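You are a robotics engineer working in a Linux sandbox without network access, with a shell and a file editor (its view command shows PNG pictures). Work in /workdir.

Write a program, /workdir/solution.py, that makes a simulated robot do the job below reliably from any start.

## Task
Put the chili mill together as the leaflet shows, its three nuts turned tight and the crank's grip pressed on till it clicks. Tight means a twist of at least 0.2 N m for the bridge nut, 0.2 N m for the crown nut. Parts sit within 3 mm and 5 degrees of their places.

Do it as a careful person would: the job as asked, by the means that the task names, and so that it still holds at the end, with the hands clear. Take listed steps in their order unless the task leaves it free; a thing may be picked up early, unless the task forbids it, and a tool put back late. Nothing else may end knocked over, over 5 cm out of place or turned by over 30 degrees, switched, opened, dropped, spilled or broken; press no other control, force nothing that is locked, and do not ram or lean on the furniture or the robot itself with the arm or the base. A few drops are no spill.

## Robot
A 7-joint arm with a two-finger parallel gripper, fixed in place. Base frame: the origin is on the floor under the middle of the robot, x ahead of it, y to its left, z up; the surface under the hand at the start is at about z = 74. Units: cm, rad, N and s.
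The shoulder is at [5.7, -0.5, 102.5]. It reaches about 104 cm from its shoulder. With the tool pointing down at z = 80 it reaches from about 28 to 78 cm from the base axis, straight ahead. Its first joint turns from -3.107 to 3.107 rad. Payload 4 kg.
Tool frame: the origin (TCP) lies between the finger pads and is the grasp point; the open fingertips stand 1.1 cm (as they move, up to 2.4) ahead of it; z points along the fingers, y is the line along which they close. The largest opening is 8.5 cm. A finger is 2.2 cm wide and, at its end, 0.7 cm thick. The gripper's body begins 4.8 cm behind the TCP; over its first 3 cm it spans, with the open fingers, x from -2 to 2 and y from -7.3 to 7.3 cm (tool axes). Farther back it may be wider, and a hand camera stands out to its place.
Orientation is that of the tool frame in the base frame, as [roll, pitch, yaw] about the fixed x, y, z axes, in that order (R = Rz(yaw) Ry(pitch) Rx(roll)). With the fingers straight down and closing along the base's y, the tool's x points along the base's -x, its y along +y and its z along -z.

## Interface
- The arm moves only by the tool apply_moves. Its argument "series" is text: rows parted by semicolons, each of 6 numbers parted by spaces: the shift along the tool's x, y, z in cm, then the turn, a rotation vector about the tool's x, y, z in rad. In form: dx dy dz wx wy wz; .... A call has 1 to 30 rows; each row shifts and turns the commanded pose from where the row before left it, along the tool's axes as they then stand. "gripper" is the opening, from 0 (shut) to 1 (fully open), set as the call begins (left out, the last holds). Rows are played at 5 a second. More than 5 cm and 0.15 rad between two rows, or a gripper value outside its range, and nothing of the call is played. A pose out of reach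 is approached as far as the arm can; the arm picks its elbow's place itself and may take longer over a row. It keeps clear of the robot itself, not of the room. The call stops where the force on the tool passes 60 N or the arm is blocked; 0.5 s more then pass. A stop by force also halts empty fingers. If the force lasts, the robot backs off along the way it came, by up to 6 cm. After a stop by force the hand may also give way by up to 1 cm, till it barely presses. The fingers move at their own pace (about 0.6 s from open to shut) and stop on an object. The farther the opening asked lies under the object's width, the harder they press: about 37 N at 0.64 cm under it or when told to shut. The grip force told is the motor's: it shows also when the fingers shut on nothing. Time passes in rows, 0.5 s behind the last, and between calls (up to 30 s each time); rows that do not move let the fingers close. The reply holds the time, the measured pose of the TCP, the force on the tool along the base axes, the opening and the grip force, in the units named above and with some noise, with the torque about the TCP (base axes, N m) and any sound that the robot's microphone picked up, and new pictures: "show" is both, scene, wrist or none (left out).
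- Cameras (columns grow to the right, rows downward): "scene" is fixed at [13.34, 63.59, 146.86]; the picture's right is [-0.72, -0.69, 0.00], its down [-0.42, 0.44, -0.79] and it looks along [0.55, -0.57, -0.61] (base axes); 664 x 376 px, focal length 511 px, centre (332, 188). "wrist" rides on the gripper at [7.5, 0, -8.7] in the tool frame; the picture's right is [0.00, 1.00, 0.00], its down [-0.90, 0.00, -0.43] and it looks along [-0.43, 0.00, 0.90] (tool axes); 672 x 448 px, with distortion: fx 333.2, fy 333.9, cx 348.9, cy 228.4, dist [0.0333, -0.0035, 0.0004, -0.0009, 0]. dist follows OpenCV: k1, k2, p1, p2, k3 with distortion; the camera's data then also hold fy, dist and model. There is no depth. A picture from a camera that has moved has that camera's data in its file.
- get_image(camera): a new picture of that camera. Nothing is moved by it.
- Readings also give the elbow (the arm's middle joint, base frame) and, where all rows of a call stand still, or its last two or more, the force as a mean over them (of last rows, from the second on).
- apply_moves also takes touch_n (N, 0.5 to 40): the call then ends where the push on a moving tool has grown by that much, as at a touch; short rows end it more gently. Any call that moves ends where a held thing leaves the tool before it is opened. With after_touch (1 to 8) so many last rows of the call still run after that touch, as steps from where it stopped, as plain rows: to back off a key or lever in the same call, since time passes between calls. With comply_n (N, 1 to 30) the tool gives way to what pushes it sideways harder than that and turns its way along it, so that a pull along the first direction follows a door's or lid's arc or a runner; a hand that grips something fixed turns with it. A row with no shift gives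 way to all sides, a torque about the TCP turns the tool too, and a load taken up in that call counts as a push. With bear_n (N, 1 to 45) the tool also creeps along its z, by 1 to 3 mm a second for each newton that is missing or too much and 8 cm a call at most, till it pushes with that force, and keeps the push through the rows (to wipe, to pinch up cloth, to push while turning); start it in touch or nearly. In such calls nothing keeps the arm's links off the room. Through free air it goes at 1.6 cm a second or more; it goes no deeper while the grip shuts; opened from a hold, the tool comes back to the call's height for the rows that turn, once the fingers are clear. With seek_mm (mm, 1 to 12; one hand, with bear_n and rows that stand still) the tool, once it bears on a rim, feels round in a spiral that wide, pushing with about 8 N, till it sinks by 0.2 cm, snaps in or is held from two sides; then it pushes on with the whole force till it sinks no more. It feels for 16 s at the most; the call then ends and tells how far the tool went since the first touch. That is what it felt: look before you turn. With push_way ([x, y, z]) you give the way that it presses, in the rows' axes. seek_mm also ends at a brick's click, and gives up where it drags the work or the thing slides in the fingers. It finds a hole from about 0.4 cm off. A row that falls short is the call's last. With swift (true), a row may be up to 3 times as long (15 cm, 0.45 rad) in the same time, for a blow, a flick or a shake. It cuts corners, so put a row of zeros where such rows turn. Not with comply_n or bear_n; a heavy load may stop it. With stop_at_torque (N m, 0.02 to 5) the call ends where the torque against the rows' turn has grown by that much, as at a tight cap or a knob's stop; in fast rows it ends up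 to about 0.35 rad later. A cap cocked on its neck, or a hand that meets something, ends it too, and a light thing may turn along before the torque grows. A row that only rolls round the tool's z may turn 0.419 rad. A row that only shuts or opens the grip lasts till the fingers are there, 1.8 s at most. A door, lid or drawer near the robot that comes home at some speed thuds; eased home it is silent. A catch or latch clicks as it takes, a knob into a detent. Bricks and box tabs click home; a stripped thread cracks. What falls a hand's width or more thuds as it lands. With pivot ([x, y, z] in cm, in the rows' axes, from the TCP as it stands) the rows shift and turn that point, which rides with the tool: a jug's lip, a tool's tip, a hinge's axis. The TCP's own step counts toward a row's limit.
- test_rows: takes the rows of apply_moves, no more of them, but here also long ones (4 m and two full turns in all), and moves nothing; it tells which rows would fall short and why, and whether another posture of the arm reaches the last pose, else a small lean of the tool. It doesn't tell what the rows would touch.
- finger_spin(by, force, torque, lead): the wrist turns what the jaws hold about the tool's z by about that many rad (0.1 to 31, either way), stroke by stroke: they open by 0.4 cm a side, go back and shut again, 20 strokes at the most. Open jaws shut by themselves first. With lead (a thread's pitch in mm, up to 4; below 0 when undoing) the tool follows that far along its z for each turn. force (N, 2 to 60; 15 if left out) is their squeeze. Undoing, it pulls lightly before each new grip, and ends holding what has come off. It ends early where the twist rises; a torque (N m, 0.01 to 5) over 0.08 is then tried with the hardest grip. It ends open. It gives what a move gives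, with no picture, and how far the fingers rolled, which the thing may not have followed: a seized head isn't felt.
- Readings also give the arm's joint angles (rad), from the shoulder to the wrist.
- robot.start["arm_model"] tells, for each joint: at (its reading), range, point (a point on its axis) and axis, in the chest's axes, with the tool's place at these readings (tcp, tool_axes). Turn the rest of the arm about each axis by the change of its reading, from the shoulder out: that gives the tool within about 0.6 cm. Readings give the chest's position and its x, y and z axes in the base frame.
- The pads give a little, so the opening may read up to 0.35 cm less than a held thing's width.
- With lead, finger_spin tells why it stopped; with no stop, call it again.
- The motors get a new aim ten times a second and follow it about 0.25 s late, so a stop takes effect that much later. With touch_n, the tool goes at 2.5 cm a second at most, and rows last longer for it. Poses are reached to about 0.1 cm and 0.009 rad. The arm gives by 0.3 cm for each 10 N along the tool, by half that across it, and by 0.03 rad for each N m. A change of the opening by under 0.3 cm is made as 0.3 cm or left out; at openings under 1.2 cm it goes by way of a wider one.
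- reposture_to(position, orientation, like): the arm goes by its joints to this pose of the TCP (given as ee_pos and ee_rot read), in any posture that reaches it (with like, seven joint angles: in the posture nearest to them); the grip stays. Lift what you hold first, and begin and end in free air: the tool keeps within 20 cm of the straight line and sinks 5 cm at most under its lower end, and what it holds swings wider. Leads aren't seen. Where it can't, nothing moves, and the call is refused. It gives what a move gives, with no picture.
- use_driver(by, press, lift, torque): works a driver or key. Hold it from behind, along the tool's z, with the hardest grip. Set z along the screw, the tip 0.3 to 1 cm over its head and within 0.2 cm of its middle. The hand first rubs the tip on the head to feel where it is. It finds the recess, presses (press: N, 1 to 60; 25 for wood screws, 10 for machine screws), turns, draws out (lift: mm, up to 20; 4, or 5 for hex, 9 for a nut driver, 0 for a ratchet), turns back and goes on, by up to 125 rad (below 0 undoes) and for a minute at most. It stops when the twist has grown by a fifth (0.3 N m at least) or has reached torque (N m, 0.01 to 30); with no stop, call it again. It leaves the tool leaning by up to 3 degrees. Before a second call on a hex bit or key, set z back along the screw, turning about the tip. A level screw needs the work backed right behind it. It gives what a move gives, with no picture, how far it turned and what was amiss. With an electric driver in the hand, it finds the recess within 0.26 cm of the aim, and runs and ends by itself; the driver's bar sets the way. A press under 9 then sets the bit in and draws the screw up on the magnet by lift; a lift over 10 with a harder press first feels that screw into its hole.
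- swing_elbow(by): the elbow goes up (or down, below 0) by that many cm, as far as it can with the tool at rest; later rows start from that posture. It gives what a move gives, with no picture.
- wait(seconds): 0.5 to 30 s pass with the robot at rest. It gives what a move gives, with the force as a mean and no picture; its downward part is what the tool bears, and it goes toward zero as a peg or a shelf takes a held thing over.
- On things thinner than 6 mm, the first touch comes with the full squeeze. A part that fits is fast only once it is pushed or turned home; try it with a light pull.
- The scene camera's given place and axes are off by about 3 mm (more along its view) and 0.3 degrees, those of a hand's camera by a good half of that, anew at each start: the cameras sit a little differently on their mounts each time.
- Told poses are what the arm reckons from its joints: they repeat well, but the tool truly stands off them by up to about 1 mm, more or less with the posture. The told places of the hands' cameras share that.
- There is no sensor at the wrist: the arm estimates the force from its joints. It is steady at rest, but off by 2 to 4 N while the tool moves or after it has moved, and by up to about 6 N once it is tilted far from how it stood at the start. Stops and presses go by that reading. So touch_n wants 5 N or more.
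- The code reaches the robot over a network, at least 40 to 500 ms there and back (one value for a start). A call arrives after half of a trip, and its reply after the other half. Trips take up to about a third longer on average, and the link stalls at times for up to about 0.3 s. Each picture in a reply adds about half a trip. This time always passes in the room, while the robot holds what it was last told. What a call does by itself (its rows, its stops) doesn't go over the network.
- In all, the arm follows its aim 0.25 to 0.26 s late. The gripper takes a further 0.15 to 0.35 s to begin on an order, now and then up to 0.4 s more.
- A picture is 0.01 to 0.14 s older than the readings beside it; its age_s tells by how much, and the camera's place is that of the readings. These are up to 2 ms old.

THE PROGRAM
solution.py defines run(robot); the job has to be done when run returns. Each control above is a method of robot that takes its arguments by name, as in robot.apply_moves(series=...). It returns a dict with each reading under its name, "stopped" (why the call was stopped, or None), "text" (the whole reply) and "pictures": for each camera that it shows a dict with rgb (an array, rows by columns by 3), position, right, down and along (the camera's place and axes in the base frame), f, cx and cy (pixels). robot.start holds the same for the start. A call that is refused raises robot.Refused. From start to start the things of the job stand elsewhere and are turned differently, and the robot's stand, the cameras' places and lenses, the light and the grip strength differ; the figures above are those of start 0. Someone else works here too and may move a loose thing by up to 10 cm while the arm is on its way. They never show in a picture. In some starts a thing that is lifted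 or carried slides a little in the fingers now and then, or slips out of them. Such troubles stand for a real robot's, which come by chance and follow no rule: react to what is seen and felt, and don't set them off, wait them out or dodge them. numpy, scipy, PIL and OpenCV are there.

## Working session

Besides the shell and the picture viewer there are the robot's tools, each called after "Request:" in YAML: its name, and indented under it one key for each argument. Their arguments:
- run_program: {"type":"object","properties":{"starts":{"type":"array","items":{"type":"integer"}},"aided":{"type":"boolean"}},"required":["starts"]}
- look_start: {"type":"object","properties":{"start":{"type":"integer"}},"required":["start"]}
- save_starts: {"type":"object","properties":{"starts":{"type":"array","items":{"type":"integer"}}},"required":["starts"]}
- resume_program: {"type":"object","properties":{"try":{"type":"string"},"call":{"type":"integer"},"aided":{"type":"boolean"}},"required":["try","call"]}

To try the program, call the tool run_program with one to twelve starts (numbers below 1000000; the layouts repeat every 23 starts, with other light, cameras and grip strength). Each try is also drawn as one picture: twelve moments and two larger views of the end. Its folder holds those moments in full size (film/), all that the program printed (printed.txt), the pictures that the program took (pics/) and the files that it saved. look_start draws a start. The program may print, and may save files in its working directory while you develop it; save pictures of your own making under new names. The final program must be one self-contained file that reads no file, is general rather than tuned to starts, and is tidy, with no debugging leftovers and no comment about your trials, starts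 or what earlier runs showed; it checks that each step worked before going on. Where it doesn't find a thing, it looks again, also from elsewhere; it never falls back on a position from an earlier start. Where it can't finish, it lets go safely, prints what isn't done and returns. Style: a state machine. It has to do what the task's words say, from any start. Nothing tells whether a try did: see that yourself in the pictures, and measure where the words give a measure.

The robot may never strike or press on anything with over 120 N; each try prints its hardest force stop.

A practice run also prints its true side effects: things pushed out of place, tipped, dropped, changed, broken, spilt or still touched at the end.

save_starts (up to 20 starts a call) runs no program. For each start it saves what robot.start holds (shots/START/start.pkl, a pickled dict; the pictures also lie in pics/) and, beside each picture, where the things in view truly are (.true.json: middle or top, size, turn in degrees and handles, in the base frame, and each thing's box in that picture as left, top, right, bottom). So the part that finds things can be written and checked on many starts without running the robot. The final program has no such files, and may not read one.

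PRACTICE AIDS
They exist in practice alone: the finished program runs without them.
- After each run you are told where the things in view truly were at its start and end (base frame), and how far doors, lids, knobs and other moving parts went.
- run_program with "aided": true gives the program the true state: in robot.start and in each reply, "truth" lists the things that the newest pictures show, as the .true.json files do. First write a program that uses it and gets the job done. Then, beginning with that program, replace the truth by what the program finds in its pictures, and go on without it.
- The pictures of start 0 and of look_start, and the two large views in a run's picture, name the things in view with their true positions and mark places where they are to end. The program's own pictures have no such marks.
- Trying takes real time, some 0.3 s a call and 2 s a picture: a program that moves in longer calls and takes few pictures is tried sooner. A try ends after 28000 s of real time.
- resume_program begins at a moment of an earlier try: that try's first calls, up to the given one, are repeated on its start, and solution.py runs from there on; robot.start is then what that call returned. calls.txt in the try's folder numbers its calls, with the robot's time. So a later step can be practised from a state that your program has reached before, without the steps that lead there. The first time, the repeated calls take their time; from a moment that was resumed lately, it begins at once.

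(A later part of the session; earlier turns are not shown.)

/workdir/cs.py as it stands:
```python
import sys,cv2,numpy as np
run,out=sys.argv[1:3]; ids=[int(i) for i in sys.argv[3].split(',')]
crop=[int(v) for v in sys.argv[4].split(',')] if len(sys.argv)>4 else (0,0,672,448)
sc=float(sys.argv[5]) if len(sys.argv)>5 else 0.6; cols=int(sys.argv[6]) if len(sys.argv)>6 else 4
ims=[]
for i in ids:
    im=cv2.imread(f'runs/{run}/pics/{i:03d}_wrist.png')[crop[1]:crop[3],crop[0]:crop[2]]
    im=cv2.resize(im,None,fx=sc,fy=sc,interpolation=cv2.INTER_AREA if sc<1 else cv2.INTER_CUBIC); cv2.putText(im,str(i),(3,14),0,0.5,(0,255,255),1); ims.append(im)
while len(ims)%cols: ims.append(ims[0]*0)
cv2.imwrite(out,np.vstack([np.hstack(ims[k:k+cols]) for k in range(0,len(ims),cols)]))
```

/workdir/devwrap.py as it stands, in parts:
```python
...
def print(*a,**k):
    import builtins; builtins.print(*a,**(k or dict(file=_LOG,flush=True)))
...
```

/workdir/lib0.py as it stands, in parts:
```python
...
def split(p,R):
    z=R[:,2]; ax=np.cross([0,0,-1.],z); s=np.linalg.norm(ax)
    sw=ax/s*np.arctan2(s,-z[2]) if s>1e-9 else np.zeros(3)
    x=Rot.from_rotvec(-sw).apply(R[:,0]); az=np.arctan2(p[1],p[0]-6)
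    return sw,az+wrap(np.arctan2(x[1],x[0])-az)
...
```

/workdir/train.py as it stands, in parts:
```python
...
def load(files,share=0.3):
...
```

View /workdir/runs/023_start215/film.png

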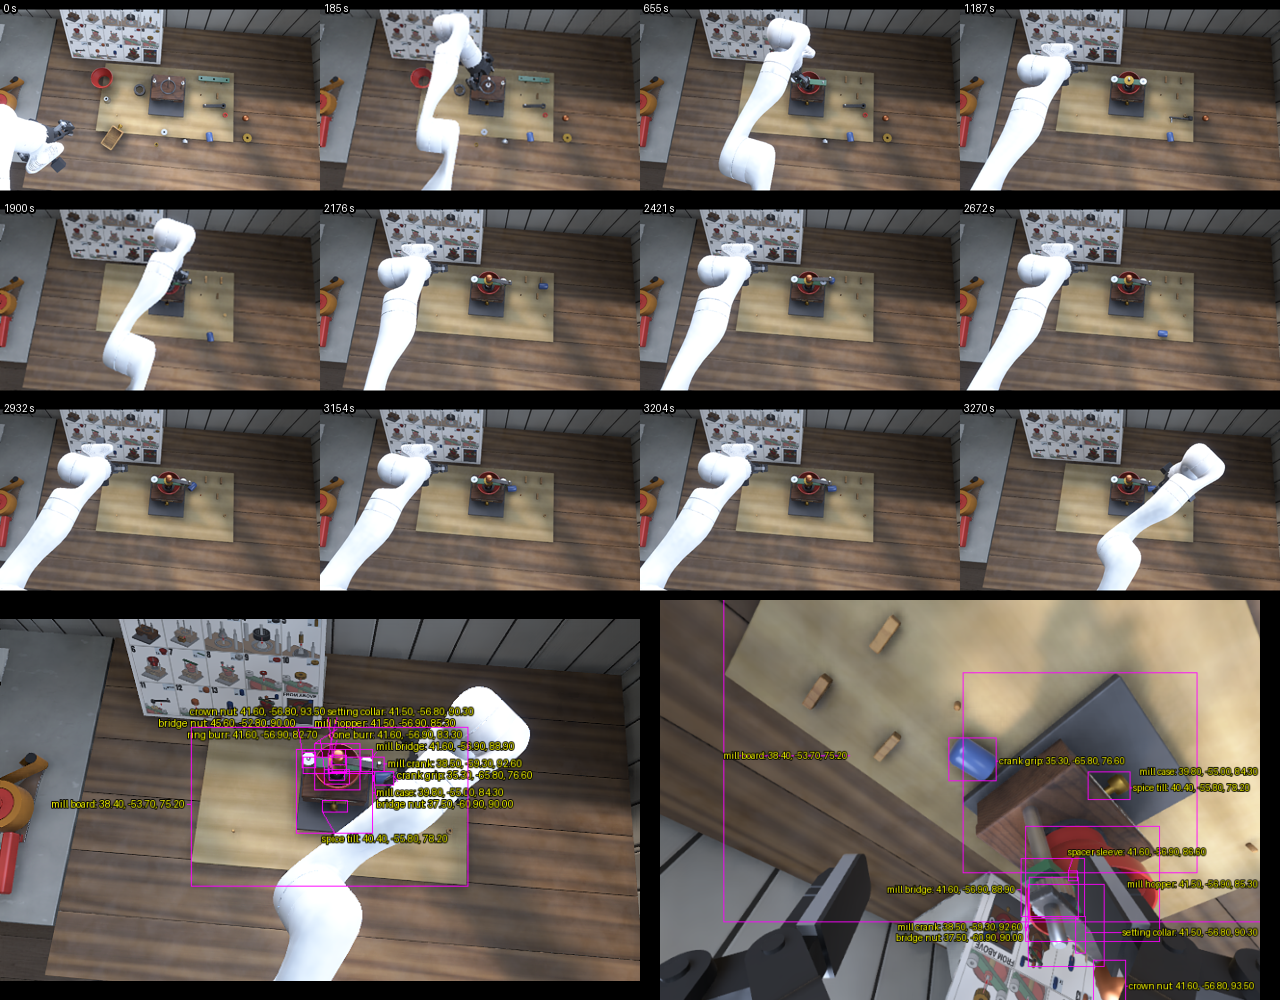

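View /workdir/runs/023_start204/film.png

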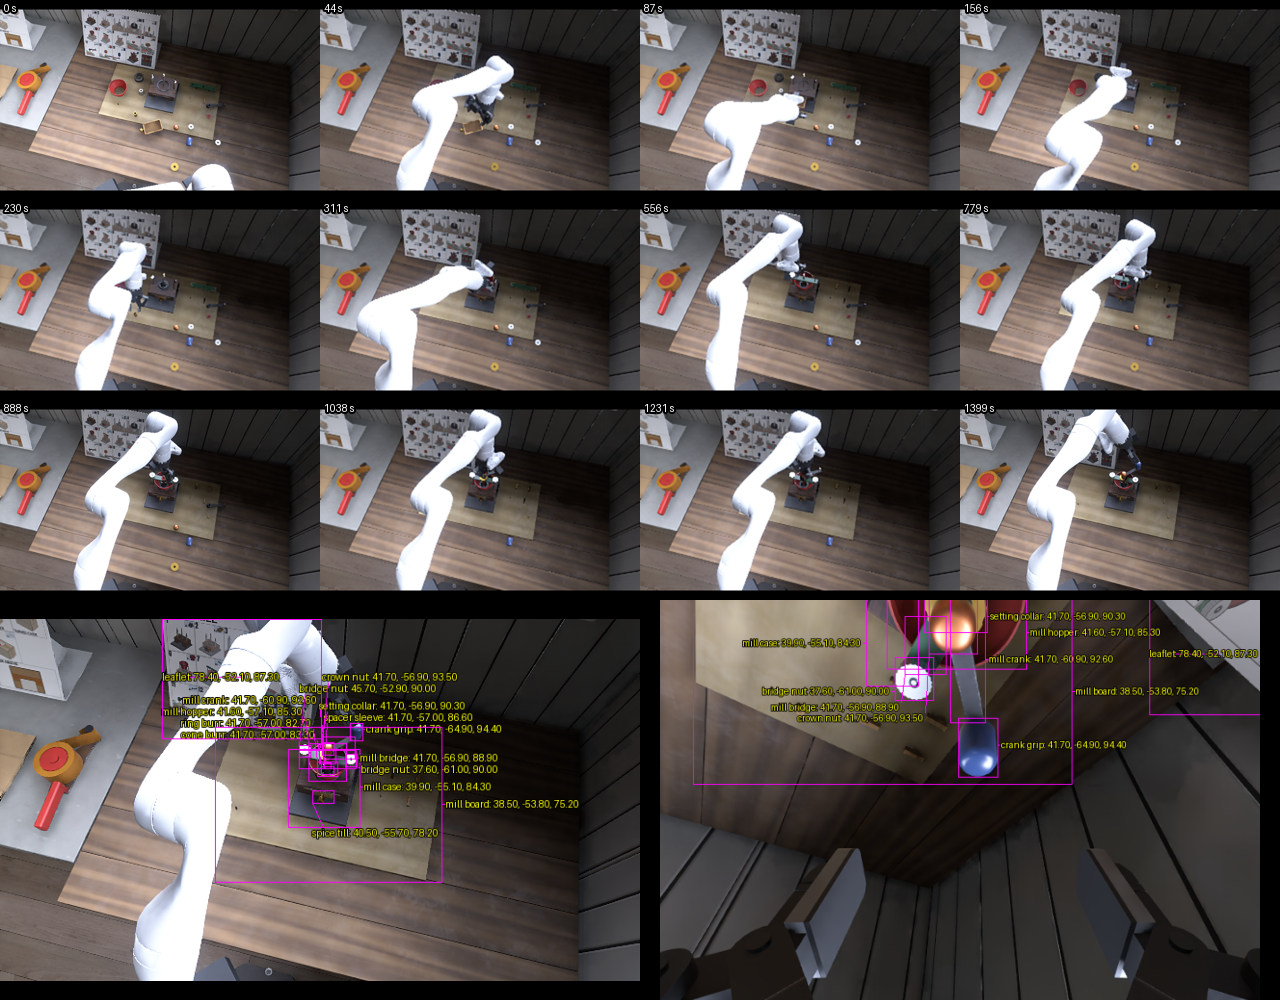

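```bash
cd /workdir && head -5 runs/023_start215/calls.txt | cut -c1-250; grep -n "finger_spin" runs/023_start215/calls.txt | cut -c1-200; echo; grep -n "finger_spin" runs/023_start204/calls.txt | cut -c1-200
```

```text
1 0.2 s get_image
2 0.6 s get_image
3 9.5 s reposture_to
4 11.8 s apply_moves
5 12.1 s get_image
212:212 526.5 s finger_spin
213:213 599.3 s finger_spin
214:214 646.8 s finger_spin
266:266 820.8 s finger_spin
267:267 892.4 s finger_spin
268:268 942.0 s finger_spin
541:541 1566.6 s finger_spin
542:542 1632.1 s finger_spin
543:543 1712.9 s finger_spin
615:615 1900.2 s finger_spin

218:218 483.9 s finger_spin
219:219 556.4 s finger_spin
220:220 596.2 s finger_spin
251:251 719.6 s finger_spin
252:252 778.8 s finger_spin
253:253 832.1 s finger_spin
364:364 1098.5 s finger_spin
365:365 1160.1 s finger_spin
366:366 1230.9 s finger_spin
397:397 1303.9 s finger_spin
```

```bash
cd /workdir && cat src/j_eyes.py
```

```text
# ---------------------------------------------------------------- looking

NUDGED = 12.0


class Eyes:
    """Takes the hand camera to where it sees what is asked, and keeps the room up to date."""

    def __init__(self, room):
        self.room, self.arm, self.finder = room, room.arm, Finder(room)
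        self.calibrated = False
        self.dice = np.random.default_rng(0)

    def seek_board(self):
        """Finds the board roughly, turning the arm from side to side if it is not in view."""
        views = [self.arm.look_from_above(), self.arm.look()]
        for bearing in (0.0, -0.9, 0.9, None):
            board = find_board(views, self.room.table)
            if board is not None:
                self.room.place('board', board)
                return
            if bearing is not None:
                self.arm.straighten(self.room.perch(bearing))
                views.append(self.arm.look())
        raise Trouble('the board is not in sight')

    def overlook(self, spots):
        """Pictures from high above some spots, given along the board's axes."""
        views = []
        for x, y in spots:
            target = self.room.bodies['board'].pose((x, y, 0))
            pose = viewpoint(target, 38, self.arm.bearing(target), np.radians(88 if y > 0 else 80))
            try:
                self.room.travel(self.room.within_reach(pose), FULL_OPENING)
            except Trouble:
                continue
            views.append(self.arm.look())
        if not views:
            raise Trouble('the arm cannot get over the board')
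        return views

    def calibrate(self, views):
        self.arm.correction = camera_correction(views)
        for view in views:
            view.camera = view.told @ self.arm.correction
        board = Body(BOARD, find_board(views, self.room.table) or self.room.bodies['board'].pose)
        pose = fit_edges([board], views, [1, 1, 0.02, 0, 0, 0.05], reaches=(12, 8, 4, 2))[0]
        self.room.place('board', pose)
        self.calibrated = True

    def survey(self, names):
        """Looks over the whole work place for the named things."""
        if not self.calibrated:
            self.seek_board()
            self.arm.straighten(self.room.perch(self.arm.bearing(self.room.bodies['board'].middle)))
        views = self.overlook([(-22, -14), (0, -14), (22, -14), (22, 6), (0, 6), (-22, 6)])
        if not self.calibrated:
            self.calibrate(views)
        views.append(self.arm.look_from_above())
        for name in self.room.loose:
            if name in self.room.bodies and any(self.has_left(name, view) for view in views[:-1]):
                del self.room.bodies[name]
        missing = [name for name in names if not self.finder.search(name, views) and name not in self.room.bodies]
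        if missing:
            views += self.overlook([(-36, 12), (-38, -10), (-12, -27), (12, -27), (38, -10), (36, 12), (10, 14), (-10, 14)])
            for name in missing:
                if not self.finder.search(name, views):
                    self.follow_hints(name, views)

    def follow_hints(self, name, views):
        """Looks from close by at the spots where the views show something like the thing."""
        kind, shape = kind_of(name), SHAPES[kind_of(name)]
        for spot in self.finder.spots(name, views, (LOOK_ALIKE[kind],) if kind in LOOK_ALIKE else ())[:3]:
            close = []
            with contextlib.suppress(Trouble):
                while len(close) < 2:
                    close.append(self.vantage(name, Body(shape, Pose(spot - shape.middle)), 17 + shape.reach, close))
            if close and self.finder.search(name, close):
                return

    def vantage(self, name, body, distance, taken, wish=None):
        """Moves to where the camera sees the body well, from another side than in the views taken."""
        self.room.free_hand(FULL_OPENING)
        corners = body.pose(body.shape.corners[::len(body.shape.corners) // 12 + 1] * 0.8 + 0.2 * body.shape.middle)
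        blockers = [b for b in self.room.others(name, 'board') if norm(b.middle - body.middle) < b.shape.reach + distance]
        options = []
        for azimuth, elevation, further in itertools.product(np.radians(np.arange(0, 360, 20)), (0.8, 1.0, 1.2), (0, 6)):
            pose = viewpoint(body.middle, distance + further, azimuth, elevation, row=0.08)
            eye = pose(CAMERA_MOUNT.t)
            sight = unit(eye - body.middle)
            cost = (self.arm.strain(pose) + 0.15 * further + 0.5 * angle_between(pose.axis, -UP) + 0.4 * elevation
                    + 0.3 * abs(self.arm.lean_and_yaw(pose)[1] - self.arm.lean_and_yaw(self.arm.pose)[1])
                    + sum(4 * max(0, 0.9 - angle_between(sight, view.eye - body.middle)) for view in taken)
                    + (wish(sight) if wish else 0) + self.dice.uniform(0, 0.2))
            if np.isfinite(cost):
                hidden = np.any([b.hides(corners, eye) for b in blockers] + [np.zeros(len(corners))], axis=0)
                options.append((cost + 5 * hidden.mean(), pose))
        for _, pose in sorted(options, key=lambda option: option[0])[:40]:
            if self.room.hand_gap(pose, FULL_OPENING) > 1.8:
                path = self.room.route(self.arm.pose, pose, FULL_OPENING)
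                if path:
                    self.room.drive(path, FULL_OPENING)
                    return self.arm.look().expect(kind_of(name), body.middle)
        raise Trouble(f'there is no place to see the {name} from')

    def inspect(self, name):
        """Measures a loose thing from close by."""
        views = []
        for _ in range(5):
            body = self.room.bodies[name]
            lying = kind_of(name) in ROUND and abs(body.pose.axis[2]) < 0.7 and len(views) != 1
            views.append(self.vantage(name, body, 14.5 + 0.9 * body.shape.reach, views,
                                      (lambda sight: 3 - 4 * abs(sight @ body.pose.axis)) if lying else None))
            if self.has_left(name, views[-1]):
                views = views[-1:]
                if not (self.finder.search(name, views, 0.8) or self.finder.search(name, [self.arm.look_from_above()])):
                    raise Trouble(f'the {name} is not where it was')
                continue
            pose, merit = self.finder.estimate(name, views, body.middle)
            if pose is not None:
                self.room.place(name, pose)
                if len(views) > 1 and merit > 1.2 - 0.15 * (len(views) - 1):
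                    self.notice_changes(views[-1], name)
                    return
        raise Trouble(f'the {name} could not be made out')

    def has_left(self, name, view):
        """Whether the view shows the place of a thing, but not the thing."""
        kind = kind_of(name)
        shown, bare = likeness(kind, self.room.bodies[name].pose, [view], self.room.others(name),
                               set(BACKDROP) - set(labels_of(kind)))
        return shown > 0.35 and bare > 0.55

    def notice_changes(self, view, *skip):
        """Enters loose things that the view shows at new places. Returns whether there were any."""
        changed = False
        for name in self.room.loose:
            if name in skip or name not in self.room.bodies:
                continue
            kind, body = kind_of(name), self.room.bodies[name]
            known = [b for other, b in self.room.bodies.items() if kind_of(other) == kind]
            strays = [p for p in view.patches(labels_of(kind))
                      if p.area > 150 and miss(view, p, body.middle) < NUDGED + body.shape.reach
                      and all(miss(view, p, b.middle) > 0.6 * b.shape.reach + 0.8 for b in known)]
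            shown, agreed = likeness(kind, body.pose, [view], self.room.others(name))
            if strays and (agreed < 0.3 or shown < 0.1) and (kind != 'nut' or shown > 0.35):
                changed |= self.finder.search(name, [view], 1.1 if view.tool else 0.75, NUDGED)
        return changed

    def confirm(self, name):
        """With a last picture just before the grasp: the part's pose, or None if things have been moved."""
        body, blockers = self.room.bodies[name], self.room.others(name, 'leaflet')
        view = self.arm.look().expect(kind_of(name), body.middle)
        if self.notice_changes(view, name):
            return None
        shown, agreed = likeness(kind_of(name), body.pose, [view], blockers)
        if shown < 0.2:
            return body.pose
        pose, share = fit_edges([body], [view], [0.3, 0.3, 0.01, 0, 0, 0.02], blockers, (10, 6, 3, 2))
        return pose if share > 0.2 and likeness(kind_of(name), pose, [view], blockers)[1] > 0.4 else None

    def in_hand(self, load, view, before=None):
        """How a part sits in the fingers, as a body in the tool frame, and the share of edges that bear that out.

        before is that share at the last look, if there was one since the grasp.
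        """
        side, pads = view.tool.R[:, 1], view.tool(UP * (tip_reach(view.opening) - 0.7))
        along = unit(cross(side, UP))
        axes, sway = np.c_[along, side, cross(along, side)], 0.004 * load.shape.reach

        def fit(ahead, up, pitch, play, reaches):
            start = Pose(pads + axes @ (ahead, 0, up), turn(pitch * side)) @ Pose(-pads) @ view.tool @ load.pose
            pose, share = fit_edges([Body(load.shape, start)], [view], play, (), reaches, axes, pads)
            body = Body(load.shape, view.tool.inverse() @ pose)
            change = body.pose.step_from(load.pose)
            return share - 0.05 * norm(body.middle - load.middle) - 0.2 * norm(change[3:]), share, body

        def best(fits):
            return max(fits, key=lambda f: f[0])

        firm = best(fit(ahead, 0, 0, [0.12, 0.03, 0.02, sway, sway, sway], (6, 4, 2.5, 2)) for ahead in (0, 0.3, -0.3))
        if firm[1] < (0.33 if before is None else before - 0.1) or norm(firm[2].middle - load.middle) > 0.15:
            slid = best(fit(ahead, up, pitch, [0.25, 0.03, 0.25, sway, 0.1, 2 * sway], (8, 5, 3, 2, 2))
                        for ahead, up, pitch in itertools.product((0, 0.4, -0.4), (0, -0.4, -0.9), (0, 0.2, -0.2)))
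            firm = slid if slid[0] > firm[0] + 0.03 else firm
        return firm[2], firm[1]

    def mill_again(self, view, load=None):
        """Corrects the place of the case, and of the parts on it, by one more picture.

        Returns False if the picture shows that place, but not the mill there.
        """
        names = ['case'] + [name for name in self.room.mounted if name in ('hopper', 'bridge')]
        bodies = [self.room.bodies[name] for name in names]
        blockers = self.room.others('leaflet', 'board', *names) + ([Body(load.shape, view.tool @ load.pose)] if load else [])
        if sum(len(seen_edges(view, body, blockers)[0]) for body in bodies) < 20:
            return True
        pose, share = fit_edges(bodies, [view], [0.15, 0.15, 0.005, 0, 0, 0.01], blockers, (8, 5, 3, 2))
        if share > 0.17:
            self.room.place('case', pose)
        return share > 0.17

    def locate_mill(self):
        """Checks the place of the mill from two sides, and measures it anew if it is bare or has moved."""
        before, views = self.room.bodies['case'], []
        while self.room.mounted and len(views) < 2:
            views.append(self.vantage('case', before, 14.5 + 0.9 * before.shape.reach, views))
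            if not self.mill_again(views[-1]) or norm(self.room.bodies['case'].pose.t - before.pose.t) > 0.3:
                return self.inspect('case')
        if not views:
            self.inspect('case')

    def crank_angle(self, view):
        """Measures how the crank stands on the spindle: its angle past the leaflet's, counter-clockwise."""
        home, blockers = self.room.seat_of('crank').poses[0], self.room.others('crank', 'leaflet', 'board')

        def edges_at(pose):
            return [(view, *seen_edges(view, Body(SHAPES['crank'], pose), blockers))]

        fits = [pull_to_edges(edges_at, home @ Pose(R=about_z(angle)), [0.03, 0.03, 0.05, 0.01, 0.02, 0.1], (6, 3, 2), home.R)
                for angle in np.radians([0, -3, 3, -6, 6, -10, 10, -15, 15, -22, 22])]
        pose = max(fits, key=lambda f: f[1] + likeness('crank', f[0], [view], blockers)[1])[0]
        self.room.place('crank', pose)
        return wrap(pose.yaw - home.yaw)

    def off_seat(self, name, views):
        """Measures a part that has been put in its seat: how far it stands out, in cm; None if it is not seen there."""
        seat, blockers = self.room.seat_of(name), self.room.others(name, 'leaflet', 'board')
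        body = self.room.bodies[name]
        home = min(seat.poses, key=lambda pose: norm(pose.step_from(body.pose)[3:]))
        play = [0.06 + 0.3 * abs(w) for w in seat.way] + [0.02, 0.02, 0.02]
        fits = []
        for before in (0, 0.4, 0.9, 1.5, 2.3):
            pose, share = fit_edges([Body(body.shape, home.shifted(-seat.way * before))], views, play, blockers, (5, 3, 2))
            fits.append((share + 0.5 * likeness(kind_of(name), pose, views, blockers)[1] + 0.05 * (before == 0), pose))
        merit, pose = max(fits, key=lambda f: f[0])
        if merit < 0.3:
            return None
        self.room.place(name, pose)
        return float((home.t - pose.t) @ seat.way)
```

```bash
cd /workdir && sed -n 535,680p runs/023_start215/calls.txt | awk '{printf "%s:%s:%s  ", $1,$2,substr($4,1,5)} END {print ""}'; ls runs/023_start215/pics | head -20; python - <<'E'
import json,glob
for run in ('023_start215','023_start204'):
    fs=sorted(glob.glob(f'runs/{run}/pics/*_wrist.json'))
    print(run,len(fs)); 
    print(json.load(open(fs[10])))
E
```

```text
535:1479.6:apply  536:1479.9:get_i  537:1481.7:apply  538:1485.6:apply  539:1503.0:apply  540:1504.2:apply  541:1566.6:finge  542:1632.1:finge  543:1712.9:finge  544:1714.2:apply  545:1716.0:apply  546:1718.3:apply  547:1725.2:apply  548:1725.5:get_i  549:1728.1:apply  550:1732.7:apply  551:1735.0:apply  552:1736.2:apply  553:1737.3:apply  554:1739.3:apply  555:1741.1:apply  556:1742.9:apply  557:1745.0:apply  558:1749.5:apply  559:1749.8:get_i  560:1752.2:apply  561:1756.7:apply  562:1759.0:apply  563:1760.1:apply  564:1761.3:apply  565:1763.5:apply  566:1766.0:apply  567:1768.1:apply  568:1770.4:apply  569:1774.8:apply  570:1775.0:get_i  571:1777.6:apply  572:1782.0:apply  573:1784.3:apply  574:1786.5:apply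  575:1788.3:apply  576:1790.0:apply  577:1792.3:apply  578:1796.8:apply  579:1797.0:get_i  580:1799.5:apply  581:1803.9:apply  582:1806.0:apply  583:1807.2:apply  584:1809.3:apply  585:1811.1:apply  586:1812.9:apply  587:1815.2:apply  588:1819.7:apply  589:1820.0:get_i  590:1822.7:apply  591:1827.1:apply  592:1829.2:apply  593:1831.2:apply  594:1833.0:apply  595:1834.7:apply  596:1837.1:apply  597:1841.4:apply  598:1841.7:get_i  599:1844.2:apply  600:1848.5:apply  601:1850.7:apply  602:1851.8:apply  603:1853.0:apply  604:1855.1:apply  605:1856.8:apply  606:1858.7:apply  607:1860.8:apply  608:1865.2:apply  609:1865.5:get_i  610:1868.1:apply  611:1871.0:apply  612:1873.2:apply  613:1874.4:apply  614:1875.5:apply  615:1900.2:finge  616:1901.6:apply  617:1903.3:apply  618:1905.1:apply  619:1910.1:apply  620:1910.3:get_i  621:1913.8:apply  622:1914.0:get_i  623:1914.7:get_i  624:1917.9:apply  625:1918.2:get_i  626:1922.9:apply  627:1923.2:get_i  628:1926.3:apply  629:1932.1:apply  630:1932.3:get_i  631:1934.7:apply  632:1935.9:apply  633:1938.1:apply  634:1938.3:get_i  635:1940.1:apply  636:1947.0:apply  637:1951.1:apply  638:1951.4:get_i  639:1953.1:apply  640:1954.3:apply  641:1955.5:apply  642:1959.3:apply  643:1960.5:apply  644:1963.0:apply  645:1964.6:apply  646:1966.3:apply  647:1968.1:apply  648:1974.0:apply  649:1979.3:apply  650:1981.7:apply  651:1984.0:apply  652:1986.4:apply  653:1989.3:apply  654:1990.8:apply  655:1994.1:apply  656:1996.3:apply  657:2001.1:apply  658:2001.4:get_i  659:2008.6:apply  660:2011.1:apply  661:2011.4:get_i  662:2013.3:apply  663:2014.6:apply  664:2016.4:apply  665:2018.0:apply  666:2018.3:get_i  667:2025.5:apply  668:2027.8:apply  669:2028.1:get_i  670:2032.7:apply  671:2032.9:get_i  672:2035.3:apply  673:2035.6:get_i  674:2038.0:apply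  675:2038.3:get_i  676:2040.2:apply  677:2040.5:get_i  678:2042.9:apply  679:2043.2:get_i  680:2045.3:apply  
000_scene.json
000_scene.png
000_wrist.json
000_wrist.png
001_scene.json
001_scene.png
002_wrist.json
002_wrist.png
006_wrist.json
006_wrist.png
008_wrist.json
008_wrist.png
011_wrist.json
011_wrist.png
013_wrist.json
013_wrist.png
016_wrist.json
016_wrist.png
018_wrist.json
018_wrist.png
023_start215 318
{'position': [44.92, -19.72, 95.47], 'right': [0.8628, -0.5055, -0.0035], 'down': [-0.4528, -0.7758, 0.4393], 'along': [-0.2248, -0.3775, -0.8983], 'f': 333.2, 'cx': 348.9, 'cy': 228.4, 'fy': 333.9, 'dist': [0.0333, -0.0035, 0.0004, -0.0009, 0], 'model': 'radial', 'age_s': 0.074}
023_start204 94
{'position': [34.35, -38.07, 95.36], 'right': [0.3423, -0.9396, 0.0009], 'down': [-0.8442, -0.3071, 0.4393], 'along': [-0.4125, -0.1512, -0.8983], 'f': 333.2, 'cx': 348.9, 'cy': 228.4, 'fy': 333.9, 'dist': [0.0333, -0.0035, 0.0004, -0.0009, 0], 'model': 'radial', 'age_s': 0.084}
```

```bash
cd /workdir && cat src/e_fit.py | sed -n 1,130p; sed -n 1,78p src/b_models.py
```

```text
# ---------------------------------------------------------------- fitting shapes to the edges in pictures

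def seen_edges(view, body, blockers=()):
    """The edge points of a body that the view shows, and their tangents."""
    eye = body.pose.local(view.eye)
    points, tangents, shown = body.shape.all_edges(eye)
    shown &= view.frames(body.pose(points))
    shown[shown] = ~body.shape.hides(points[shown], eye)
    shown[shown] = view.shows(body.pose(points[shown]), blockers)
    return body.pose(points[shown]), tangents[shown] @ body.pose.R.T


def edge_normals(view, points, tangents):
    pixels = view.project(points)
    return pixels, unit(view.project(points + 0.01 * tangents) - pixels)[:, ::-1] * (1, -1)


def match_edges(view, points, tangents, pivot, reach):
    """For each edge point: its pixel offset, the trust in it, and how it follows a nudge about the pivot."""
    if not len(points):
        return np.zeros(0), np.zeros(0), np.zeros((0, 6))
    pixels, normals = edge_normals(view, points, tangents)
    slopes = np.stack([((view.project(points + 0.01 * e) - pixels) * normals).sum(1) / 0.01 for e in np.eye(3)], 1)
    return (*view.nearest_edges(pixels, normals, reach), np.c_[slopes, np.cross(points - pivot, slopes)])


def pull_to_edges(edges_at, pose, spread, reaches, axes=None):
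    """Moves a pose till the edges that edges_at(pose) lists, as (view, points, tangents), lie on those in the views.

    spread is how far the pose may be off: three shifts and three turns along the axes (those of the base if None).
    Returns the pose and the share of the edges that the pictures bear out.
    """
    frame = np.kron(np.eye(2), np.eye(3) if axes is None else axes)
    stiffness = frame @ np.diag(1 / np.maximum(spread, 1e-5) ** 2) @ frame.T
    first, share = pose, 0.0
    for reach in reaches:
        matches = [match_edges(*edges, pose.t, reach) for edges in edges_at(pose)]
        offsets, trust, slopes = map(np.concatenate, zip(*matches))
        step, drift = np.zeros(6), pose.step_from(first)
        for width in np.geomspace(0.6, 0.25, 5) * reach:
            weights = 0.5 * trust / (1 + ((offsets - slopes @ step) / width) ** 2) ** 2
            step = np.linalg.solve(slopes.T @ (slopes * weights[:, None]) + stiffness,
                                   slopes.T @ (weights * offsets) - stiffness @ drift)
        pose = pose.nudged(step)
        share = float((trust * np.exp(-((offsets - slopes @ step) / 0.9) ** 2)).sum() / (len(trust) + 5))
    return pose, share


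def fit_edges(bodies, views, spread, blockers=(), reaches=(6, 4, 2.5, 2), axes=None, pivot=None):
    """Moves the bodies as one, about the pivot or else the first's middle, onto the edges in the views.

    Returns the first's pose and the share of the edges that the pictures bear out.
    """
    pivot = Pose(bodies[0].middle if pivot is None else pivot)
    riding = [Body(body.shape, pivot.inverse() @ body.pose) for body in bodies]

    def edges_at(pose):
        placed = [Body(body.shape, pose @ body.pose) for body in riding]
        return [(view, *seen_edges(view, body, [b for b in placed if b is not body] + list(blockers)))
                for view in views for body in placed]

    pose, share = pull_to_edges(edges_at, pivot, spread, reaches, axes)
    return pose @ riding[0].pose, share


def camera_correction(views):
    """How the hand camera really sits on its mount, told by the edges of the open finger pads."""
    view = copy.copy(views[0])
    view.tones, view.camera = np.mean([v.tones for v in views], axis=0), CAMERA_MOUNT
    lines = [(np.linspace(a, b, count) * flip, np.tile(unit(np.subtract(b, a)) * flip, (count, 1)))
             for a, b, count in PAD_LINES for flip in ((1, 1, 1), (1, -1, 1))]
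    points, tangents = map(np.concatenate, zip(*lines))
    shifts = np.array(list(itertools.product(np.arange(-0.72, 0.73, 0.06), repeat=3)))
    pixels = view.project(points + shifts[:, None]).astype(np.float32)
    normals = edge_normals(view, points, tangents)[1].astype(np.float32)
    steps = np.subtract(*[cv2.remap(view.tones, pixels + side * normals, None, cv2.INTER_LINEAR) for side in (1, -1)])
    rough = Pose(shifts[np.minimum(np.linalg.norm(steps, axis=2), 0.3).mean(1).argmax()])
    pose, _ = pull_to_edges(lambda p: [(view, p(points), tangents)], rough, [0.2] * 3 + [0.002] * 3, (3, 2, 2))
    return CAMERA_MOUNT.inverse() @ pose.inverse() @ CAMERA_MOUNT


# ---------------------------------------------------------------- fitting shapes to labelled outlines

def miss(view, patch, point):
    return norm(cross(patch.ray, point - view.eye))


def patches_at(view, kind, point, slack=0.0):
    """The patches of that kind which may belong to a thing whose middle is at the point."""
    shape = SHAPES[kind]
    near = sorted((p for p in view.patches(labels_of(kind)) if miss(view, p, point) < shape.reach + slack),
                  key=lambda p: miss(view, p, point))
    if kind == 'nut':
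        return near[:1]
    return [p for p in near if p.area > 0.12 * max(other.area for other in near)]


def touching_planes(view, patches, point):
    """Planes through the eye that touch the patches: rows of normal, offset, tolerance and whether it may be cut."""
    rays, cut = np.concatenate([p.rays for p in patches]), np.concatenate([p.cut for p in patches])
    middle = unit(rays.mean(0))
    ways = circle(14) @ swing(UP, middle).T
    extent = rays / (rays @ middle)[:, None] @ ways.T
    normals = unit(ways - extent.max(0)[:, None] * middle)
    tolerance = 0.03 + norm(point - view.eye) / view.focal[0] + (0 if view.tool else 0.4)
    return np.c_[normals, normals @ view.eye, np.full(len(ways), tolerance), cut[extent.argmax(0)]]


def fit_outline(shape, rotations, planes, guess, spread):
    """For each rotation, the pose in which the shape best touches the planes, and its cost.

    guess and spread tell where the shape's middle is thought to be.
    """
    normals, offsets, widths, loose = planes[:, :3], planes[:, 3], planes[:, 4], planes[:, 5] > 0
    corners = (shape.corners - shape.middle).astype(np.float32)
    reach = np.concatenate([(corners @ (normals @ some).swapaxes(1, 2).astype(np.float32)).max(1)
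                            for some in np.array_split(rotations, len(rotations) // 100 + 1)])
    wanted = offsets - reach - normals @ guess
    stiffness = np.diag(1 / np.square(spread))
    weights = np.where(loose, 0.03, 1.0) / widths ** 2 * np.ones_like(wanted)
    outer = (normals[:, :, None] * normals[:, None]).reshape(-1, 9)
    for _ in range(7):
        shifts = np.linalg.solve((weights @ outer).reshape(-1, 3, 3) + stiffness, ((weights * wanted) @ normals)[..., None])[..., 0]
        errors = (shifts @ normals.T - wanted) / widths
        share = np.where(loose & (errors > 0), 0.03, 1.0)
        weights = share / (1 + (errors / 1.5) ** 2) / widths ** 2
    costs = (share * np.log1p((errors / 1.5) ** 2)).sum(1) + 0.4 * np.einsum('hi,ij,hj->h', shifts, stiffness, shifts)
    return guess + shifts - rotations @ shape.middle, costs


# ---------------------------------------------------------------- what things look like (cm)

LABELS = ('other', 'board', 'leaflet', 'plate', 'wood', 'seat', 'rods', 'till', 'knob', 'cone', 'ring', 'sleeve',
          'hopper', 'bridge', 'nut', 'washer', 'collar', 'crank', 'crown', 'grip', 'bore')
BACKDROP = ('other', 'board', 'plate', 'wood', 'hopper', 'bridge')

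POST_X, POST_TOP, STUD_TOP, SPINDLE_TOP = 5.7, 13.4, 15.7, 18.3
CASE_FEET, APRON_TOP, CASE_TOP, CASE_FRONT, SEAT_TOP = 0.35, 1.6, 6.6, -5.15, 7.3
CRANK_THROW, CRANK_ANGLE, PIN_FOOT, PIN_TOP = 8.0, np.radians(40), 1.6, 3.6
BOARD_THICKNESS = 1.2

BOARD = Shape(
    [Box((-30, 30), (-16, 16), (0, BOARD_THICKNESS), 'board'), rod(0.65, BOARD_THICKNESS, 2.0, 26, -4.5, 'board'),
     Box((21.6, 22.4), (2.7, 5.3), (BOARD_THICKNESS, 2.3), 'board')]
    + [Box((x - 0.3, x + 0.3), (9.9, 13.1), (BOARD_THICKNESS, 2.2), 'board') for x in (17, 24)]
    + [rod(0.27, BOARD_THICKNESS, 2.2, x, y, 'board') for x, y in ((15, 4), (-21.5, -8.5))])

LEAFLET = Shape([Box((-21, 21), (-0.15, 0.15), (0, length), 'leaflet', Pose((0, foot, 0), turn([lean, 0, 0])))
                 for foot, length, lean in ((-9.55, 29.7, -0.468), (9.55, 27.1, 0.213))])

CASE = Shape(
    [Box((-7.74, 7.74), (-11.44, 6.44), (CASE_FEET, APRON_TOP), 'plate'),
     Box((-6.9, 6.9), (-5.28, 5.28), (5.05, CASE_TOP), 'wood'),
     Box((-6.8, -2.9), (CASE_FRONT, 5.15), (APRON_TOP, 5.05), 'wood'),
     Box((2.9, 6.8), (CASE_FRONT, 5.15), (APRON_TOP, 5.05), 'wood'),
     Box((-2.9, 2.9), (4.2, 5.15), (APRON_TOP, 5.05), 'wood'),
     tube(2.8, 3.29, CASE_TOP, SEAT_TOP, 'seat'),
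     rod(0.4, CASE_TOP, SPINDLE_TOP, label='rods')]
    + [rod(0.65, CASE_TOP, POST_TOP, x, label='rods') for x in (-POST_X, POST_X)]
    + [rod(0.28, POST_TOP, STUD_TOP, x, label='rods') for x in (-POST_X, POST_X)])

SHAPES = {
    'board': BOARD, 'leaflet': LEAFLET, 'case': CASE,
    'till': Shape([Box((-2.72, -2.39), (-4.5, 4.5), (0, 3.1)), Box((2.39, 2.72), (-4.5, 4.5), (0, 3.1)),
                   Box((-2.72, 2.72), (-4.5, -4.17), (0, 3.1)), Box((-2.72, 2.72), (4.17, 4.5), (0, 3.1)),
                   Box((-2.39, 2.39), (-4.17, 4.17), (0, 0.38)),
                   Turned([(0, 0), (0.37, 0), (0.37, 0.8), (0.66, 0.8), (0.89, 1.05), (0.89, 1.9), (0.66, 2.13),
                           (0, 2.13)], Pose((0, -4.5, 1.72), turn([np.pi / 2, 0, 0])), 'knob')]),
    'cone': Shape([Turned([(0.47, 0), (1.6, 0), (1.6, 0.3), (0.95, 2.0), (0.95, 3.2), (0.47, 3.2)])]),
    'ring': Shape([tube(1.72, 2.6, 0, 2.0)]),
    'sleeve': Shape([tube(0.45, 0.79, 0, 3.5)]),
    'hopper': Shape([Turned([(2.78, 0), (3.02, 0), (3.02, 1.6), (4.7, 4.52), (4.7, 5.8), (4.47, 5.8), (4.47, 4.6),
                             (2.78, 1.7)])]),
    'bridge': Shape([Box((-7, 7), (-1.1, 1.1), (0, 0.8))],
                    [(x, 0, z, r, up) for x, r in ((0, 0.45), (-POST_X, 0.36), (POST_X, 0.36))
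                     for z, up in ((0.8, 1), (0, -1))]),
    'nut': Shape([Turned([(0.33, 0), (0.75, 0), (0.75, 0.4), (1.33, 0.4), (1.33, 1.5), (0.33, 1.5)])]),
    'washer': Shape([tube(0.47, 1.09, 0, 0.5)]),
    'collar': Shape([tube(0.48, 1.87, 0, 1.0)]),
    'crank': Shape([tube(0.45, 1.06, 0, PIN_FOOT), Box((0.8, 9.0), (-0.68, 0.68), (1.03, PIN_FOOT)),
                    rod(0.33, PIN_FOOT, PIN_TOP, CRANK_THROW)]),
    'crown': Shape([Turned([(0.42, 0), (1.05, 0), (1.29, 0.27), (1.29, 1.5), (1.08, 1.88), (0.7, 2.2), (0, 2.2),
                            (0, 1.5), (0.42, 1.5)])]),
    'grip': Shape([Turned([(0.42, 0), (1.22, 0), (1.39, 0.25), (1.39, 3.4), (1.17, 3.83), (0.92, 3.97), (0, 3.97),
                           (0, 2.0), (0.42, 2.0)])]),
}
CASE_BLOCK = Shape(CASE.solids[:6])
ROUND = ('cone', 'ring', 'sleeve', 'hopper', 'nut', 'washer', 'collar', 'crown', 'grip')
EITHER_WAY_UP = ('ring', 'sleeve', 'washer', 'collar', 'bridge')
MOUTHS = {'cone': (0, 3.2), 'sleeve': (0, 3.5), 'nut': (0, 1.5), 'washer': (0, 0.5), 'collar': (0, 1.0), 'crown': (0,),
          'grip': (0,)}
MARKS = {'crank': [((0, 0, PIN_FOOT), UP, 'bore')], 'till': [((0, -6.0, 2.2), UP, 'knob')],
         'case': [((0, 4.3, CASE_TOP), UP, 'wood')],
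         **{kind: [(UP * height, UP if height else -UP, 'bore') for height in MOUTHS[kind]] for kind in MOUTHS}}
LOOK_ALIKE = {'cone': 'nut', 'nut': 'cone'}
WAIST = {'nut': 0.95, 'crown': 1.0, 'grip': 1.9}
PARTS = ('till', 'cone', 'ring', 'sleeve', 'hopper', 'bridge', 'first nut', 'second nut', 'washer', 'collar', 'crank',
         'crown', 'grip')


def kind_of(name):
    return name.split()[-1]


def labels_of(kind):
    return {'till': ('till', 'knob'), 'case': ('plate', 'wood', 'seat')}.get(kind, (kind,))
```

```bash
cd /workdir && ls runs/023_start215/pics/*_wrist.png | sed 's/.*pics\///; s/_wrist.png//' | sort -n | awk '$1>480 && $1<700' | tr '\n' ' '; echo; ls runs/023_start204/pics/*_wrist.png | sed 's/.*pics\///; s/_wrist.png//' | sort -n | awk '$1>330' | tr '\n' ' '; echo; sed -n 360,437p runs/023_start204/calls.txt | awk '{printf "%s:%s:%s  ", $1,$2,substr($4,1,5)} END {print ""}'
```

```text
481 483 485 487 491 493 496 500 505 509 511 521 523 527 532 536 547 551 554 557 561 564 572 574 577 580 583 597 608 619 628 639 648 659 671 673 676 678 681 685 689 
332 334 337 340 343 354 357 360 364 369 372 383 387 389 392 397 400 417 428 437 449 451 455 457 460 465 468 484 
360:1016.5:apply  361:1020.2:apply  362:1037.5:apply  363:1038.3:apply  364:1098.5:finge  365:1160.1:finge  366:1230.9:finge  367:1232.1:apply  368:1233.8:apply  369:1235.8:apply  370:1239.7:apply  371:1239.7:get_i  372:1242.1:apply  373:1246.3:apply  374:1248.2:apply  375:1249.2:apply  376:1250.2:apply  377:1252.2:apply  378:1253.7:apply  379:1255.3:apply  380:1257.3:apply  381:1261.6:apply  382:1261.7:get_i  383:1264.0:apply  384:1268.2:apply  385:1270.4:apply  386:1272.4:apply  387:1274.0:apply  388:1275.5:apply  389:1277.5:apply  390:1281.8:apply  391:1281.8:get_i  392:1284.2:apply  393:1287.1:apply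  394:1289.3:apply  395:1290.2:apply  396:1291.2:apply  397:1303.9:finge  398:1305.0:apply  399:1306.8:apply  400:1309.2:apply  401:1311.0:apply  402:1311.1:get_i  403:1313.6:apply  404:1313.6:get_i  405:1314.0:get_i  406:1318.7:apply  407:1320.2:apply  408:1320.2:get_i  409:1324.2:apply  410:1324.3:get_i  411:1327.2:apply  412:1331.8:apply  413:1331.8:get_i  414:1334.1:apply  415:1335.1:apply  416:1336.1:apply  417:1338.1:apply  418:1338.2:get_i  419:1339.6:apply  420:1345.5:apply  421:1345.5:get_i  422:1346.8:apply  423:1347.8:apply  424:1351.1:apply  425:1369.3:apply  426:1370.6:apply  427:1372.6:apply  428:1374.2:apply  429:1375.8:apply  430:1380.7:apply  431:1385.7:apply  432:1387.9:apply  433:1389.3:apply  434:1391.2:apply  435:1396.5:apply  436:1396.5:get_i  437:1398.8:apply  
```

```bash
cd /workdir && cat > pmap.py <<'E'
import sys,glob
def pmap(run):
    calls=[l.split() for l in open(f'runs/{run}/calls.txt')]
    gi=[int(c[0]) for c in calls if c[3]=='get_image']
    fs=sorted((int(f.split('/')[-1].split('_')[0]),f.split('_')[-1][:-4]) for f in glob.glob(f'runs/{run}/pics/*.png'))
    fs=[f for f in fs if f[0]>0]
    assert len(fs)==len(gi),(len(fs),len(gi))
    return dict(zip(gi,fs))
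if __name__=='__main__':
    m=pmap(sys.argv[1]); a,b=map(int,sys.argv[2:4]); print({k:v for k,v in m.items() if a<=k<=b})
E
python pmap.py 023_start215 500 670; python pmap.py 023_start204 340 437
```

```text
{500: (547, 'wrist'), 501: (548, 'scene'), 504: (551, 'wrist'), 507: (554, 'wrist'), 510: (557, 'wrist'), 514: (561, 'wrist'), 517: (564, 'wrist'), 522: (569, 'scene'), 525: (572, 'wrist'), 527: (574, 'wrist'), 530: (577, 'wrist'), 533: (580, 'wrist'), 536: (583, 'wrist'), 548: (597, 'wrist'), 559: (608, 'wrist'), 570: (619, 'wrist'), 579: (628, 'wrist'), 589: (639, 'wrist'), 598: (648, 'wrist'), 609: (659, 'wrist'), 620: (671, 'wrist'), 622: (673, 'wrist'), 623: (674, 'scene'), 625: (676, 'wrist'), 627: (678, 'wrist'), 630: (681, 'wrist'), 634: (685, 'wrist'), 638: (689, 'wrist'), 658: (709, 'wrist'), 661: (712, 'wrist'), 666: (718, 'wrist'), 669: (721, 'wrist')}
{341: (383, 'wrist'), 342: (384, 'scene'), 345: (387, 'wrist'), 347: (389, 'wrist'), 350: (392, 'wrist'), 355: (397, 'wrist'), 358: (400, 'wrist'), 371: (417, 'wrist'), 382: (428, 'wrist'), 391: (437, 'wrist'), 402: (449, 'wrist'), 404: (451, 'wrist'), 405: (452, 'scene'), 408: (455, 'wrist'), 410: (457, 'wrist'), 413: (460, 'wrist'), 418: (465, 'wrist'), 421: (468, 'wrist'), 436: (484, 'wrist')}
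```

```bash
cd /workdir && python cs.py 023_start215 v/a.png 557,561,583,597,608,619,628,639,648,659,671,673 0,0,672,448 0.62 3 && python cs.py 023_start204 v/b.png 369,372,400,417,428,437,449,451,468 0,0,672,448 0.62 3
```

```text
(no output)
```

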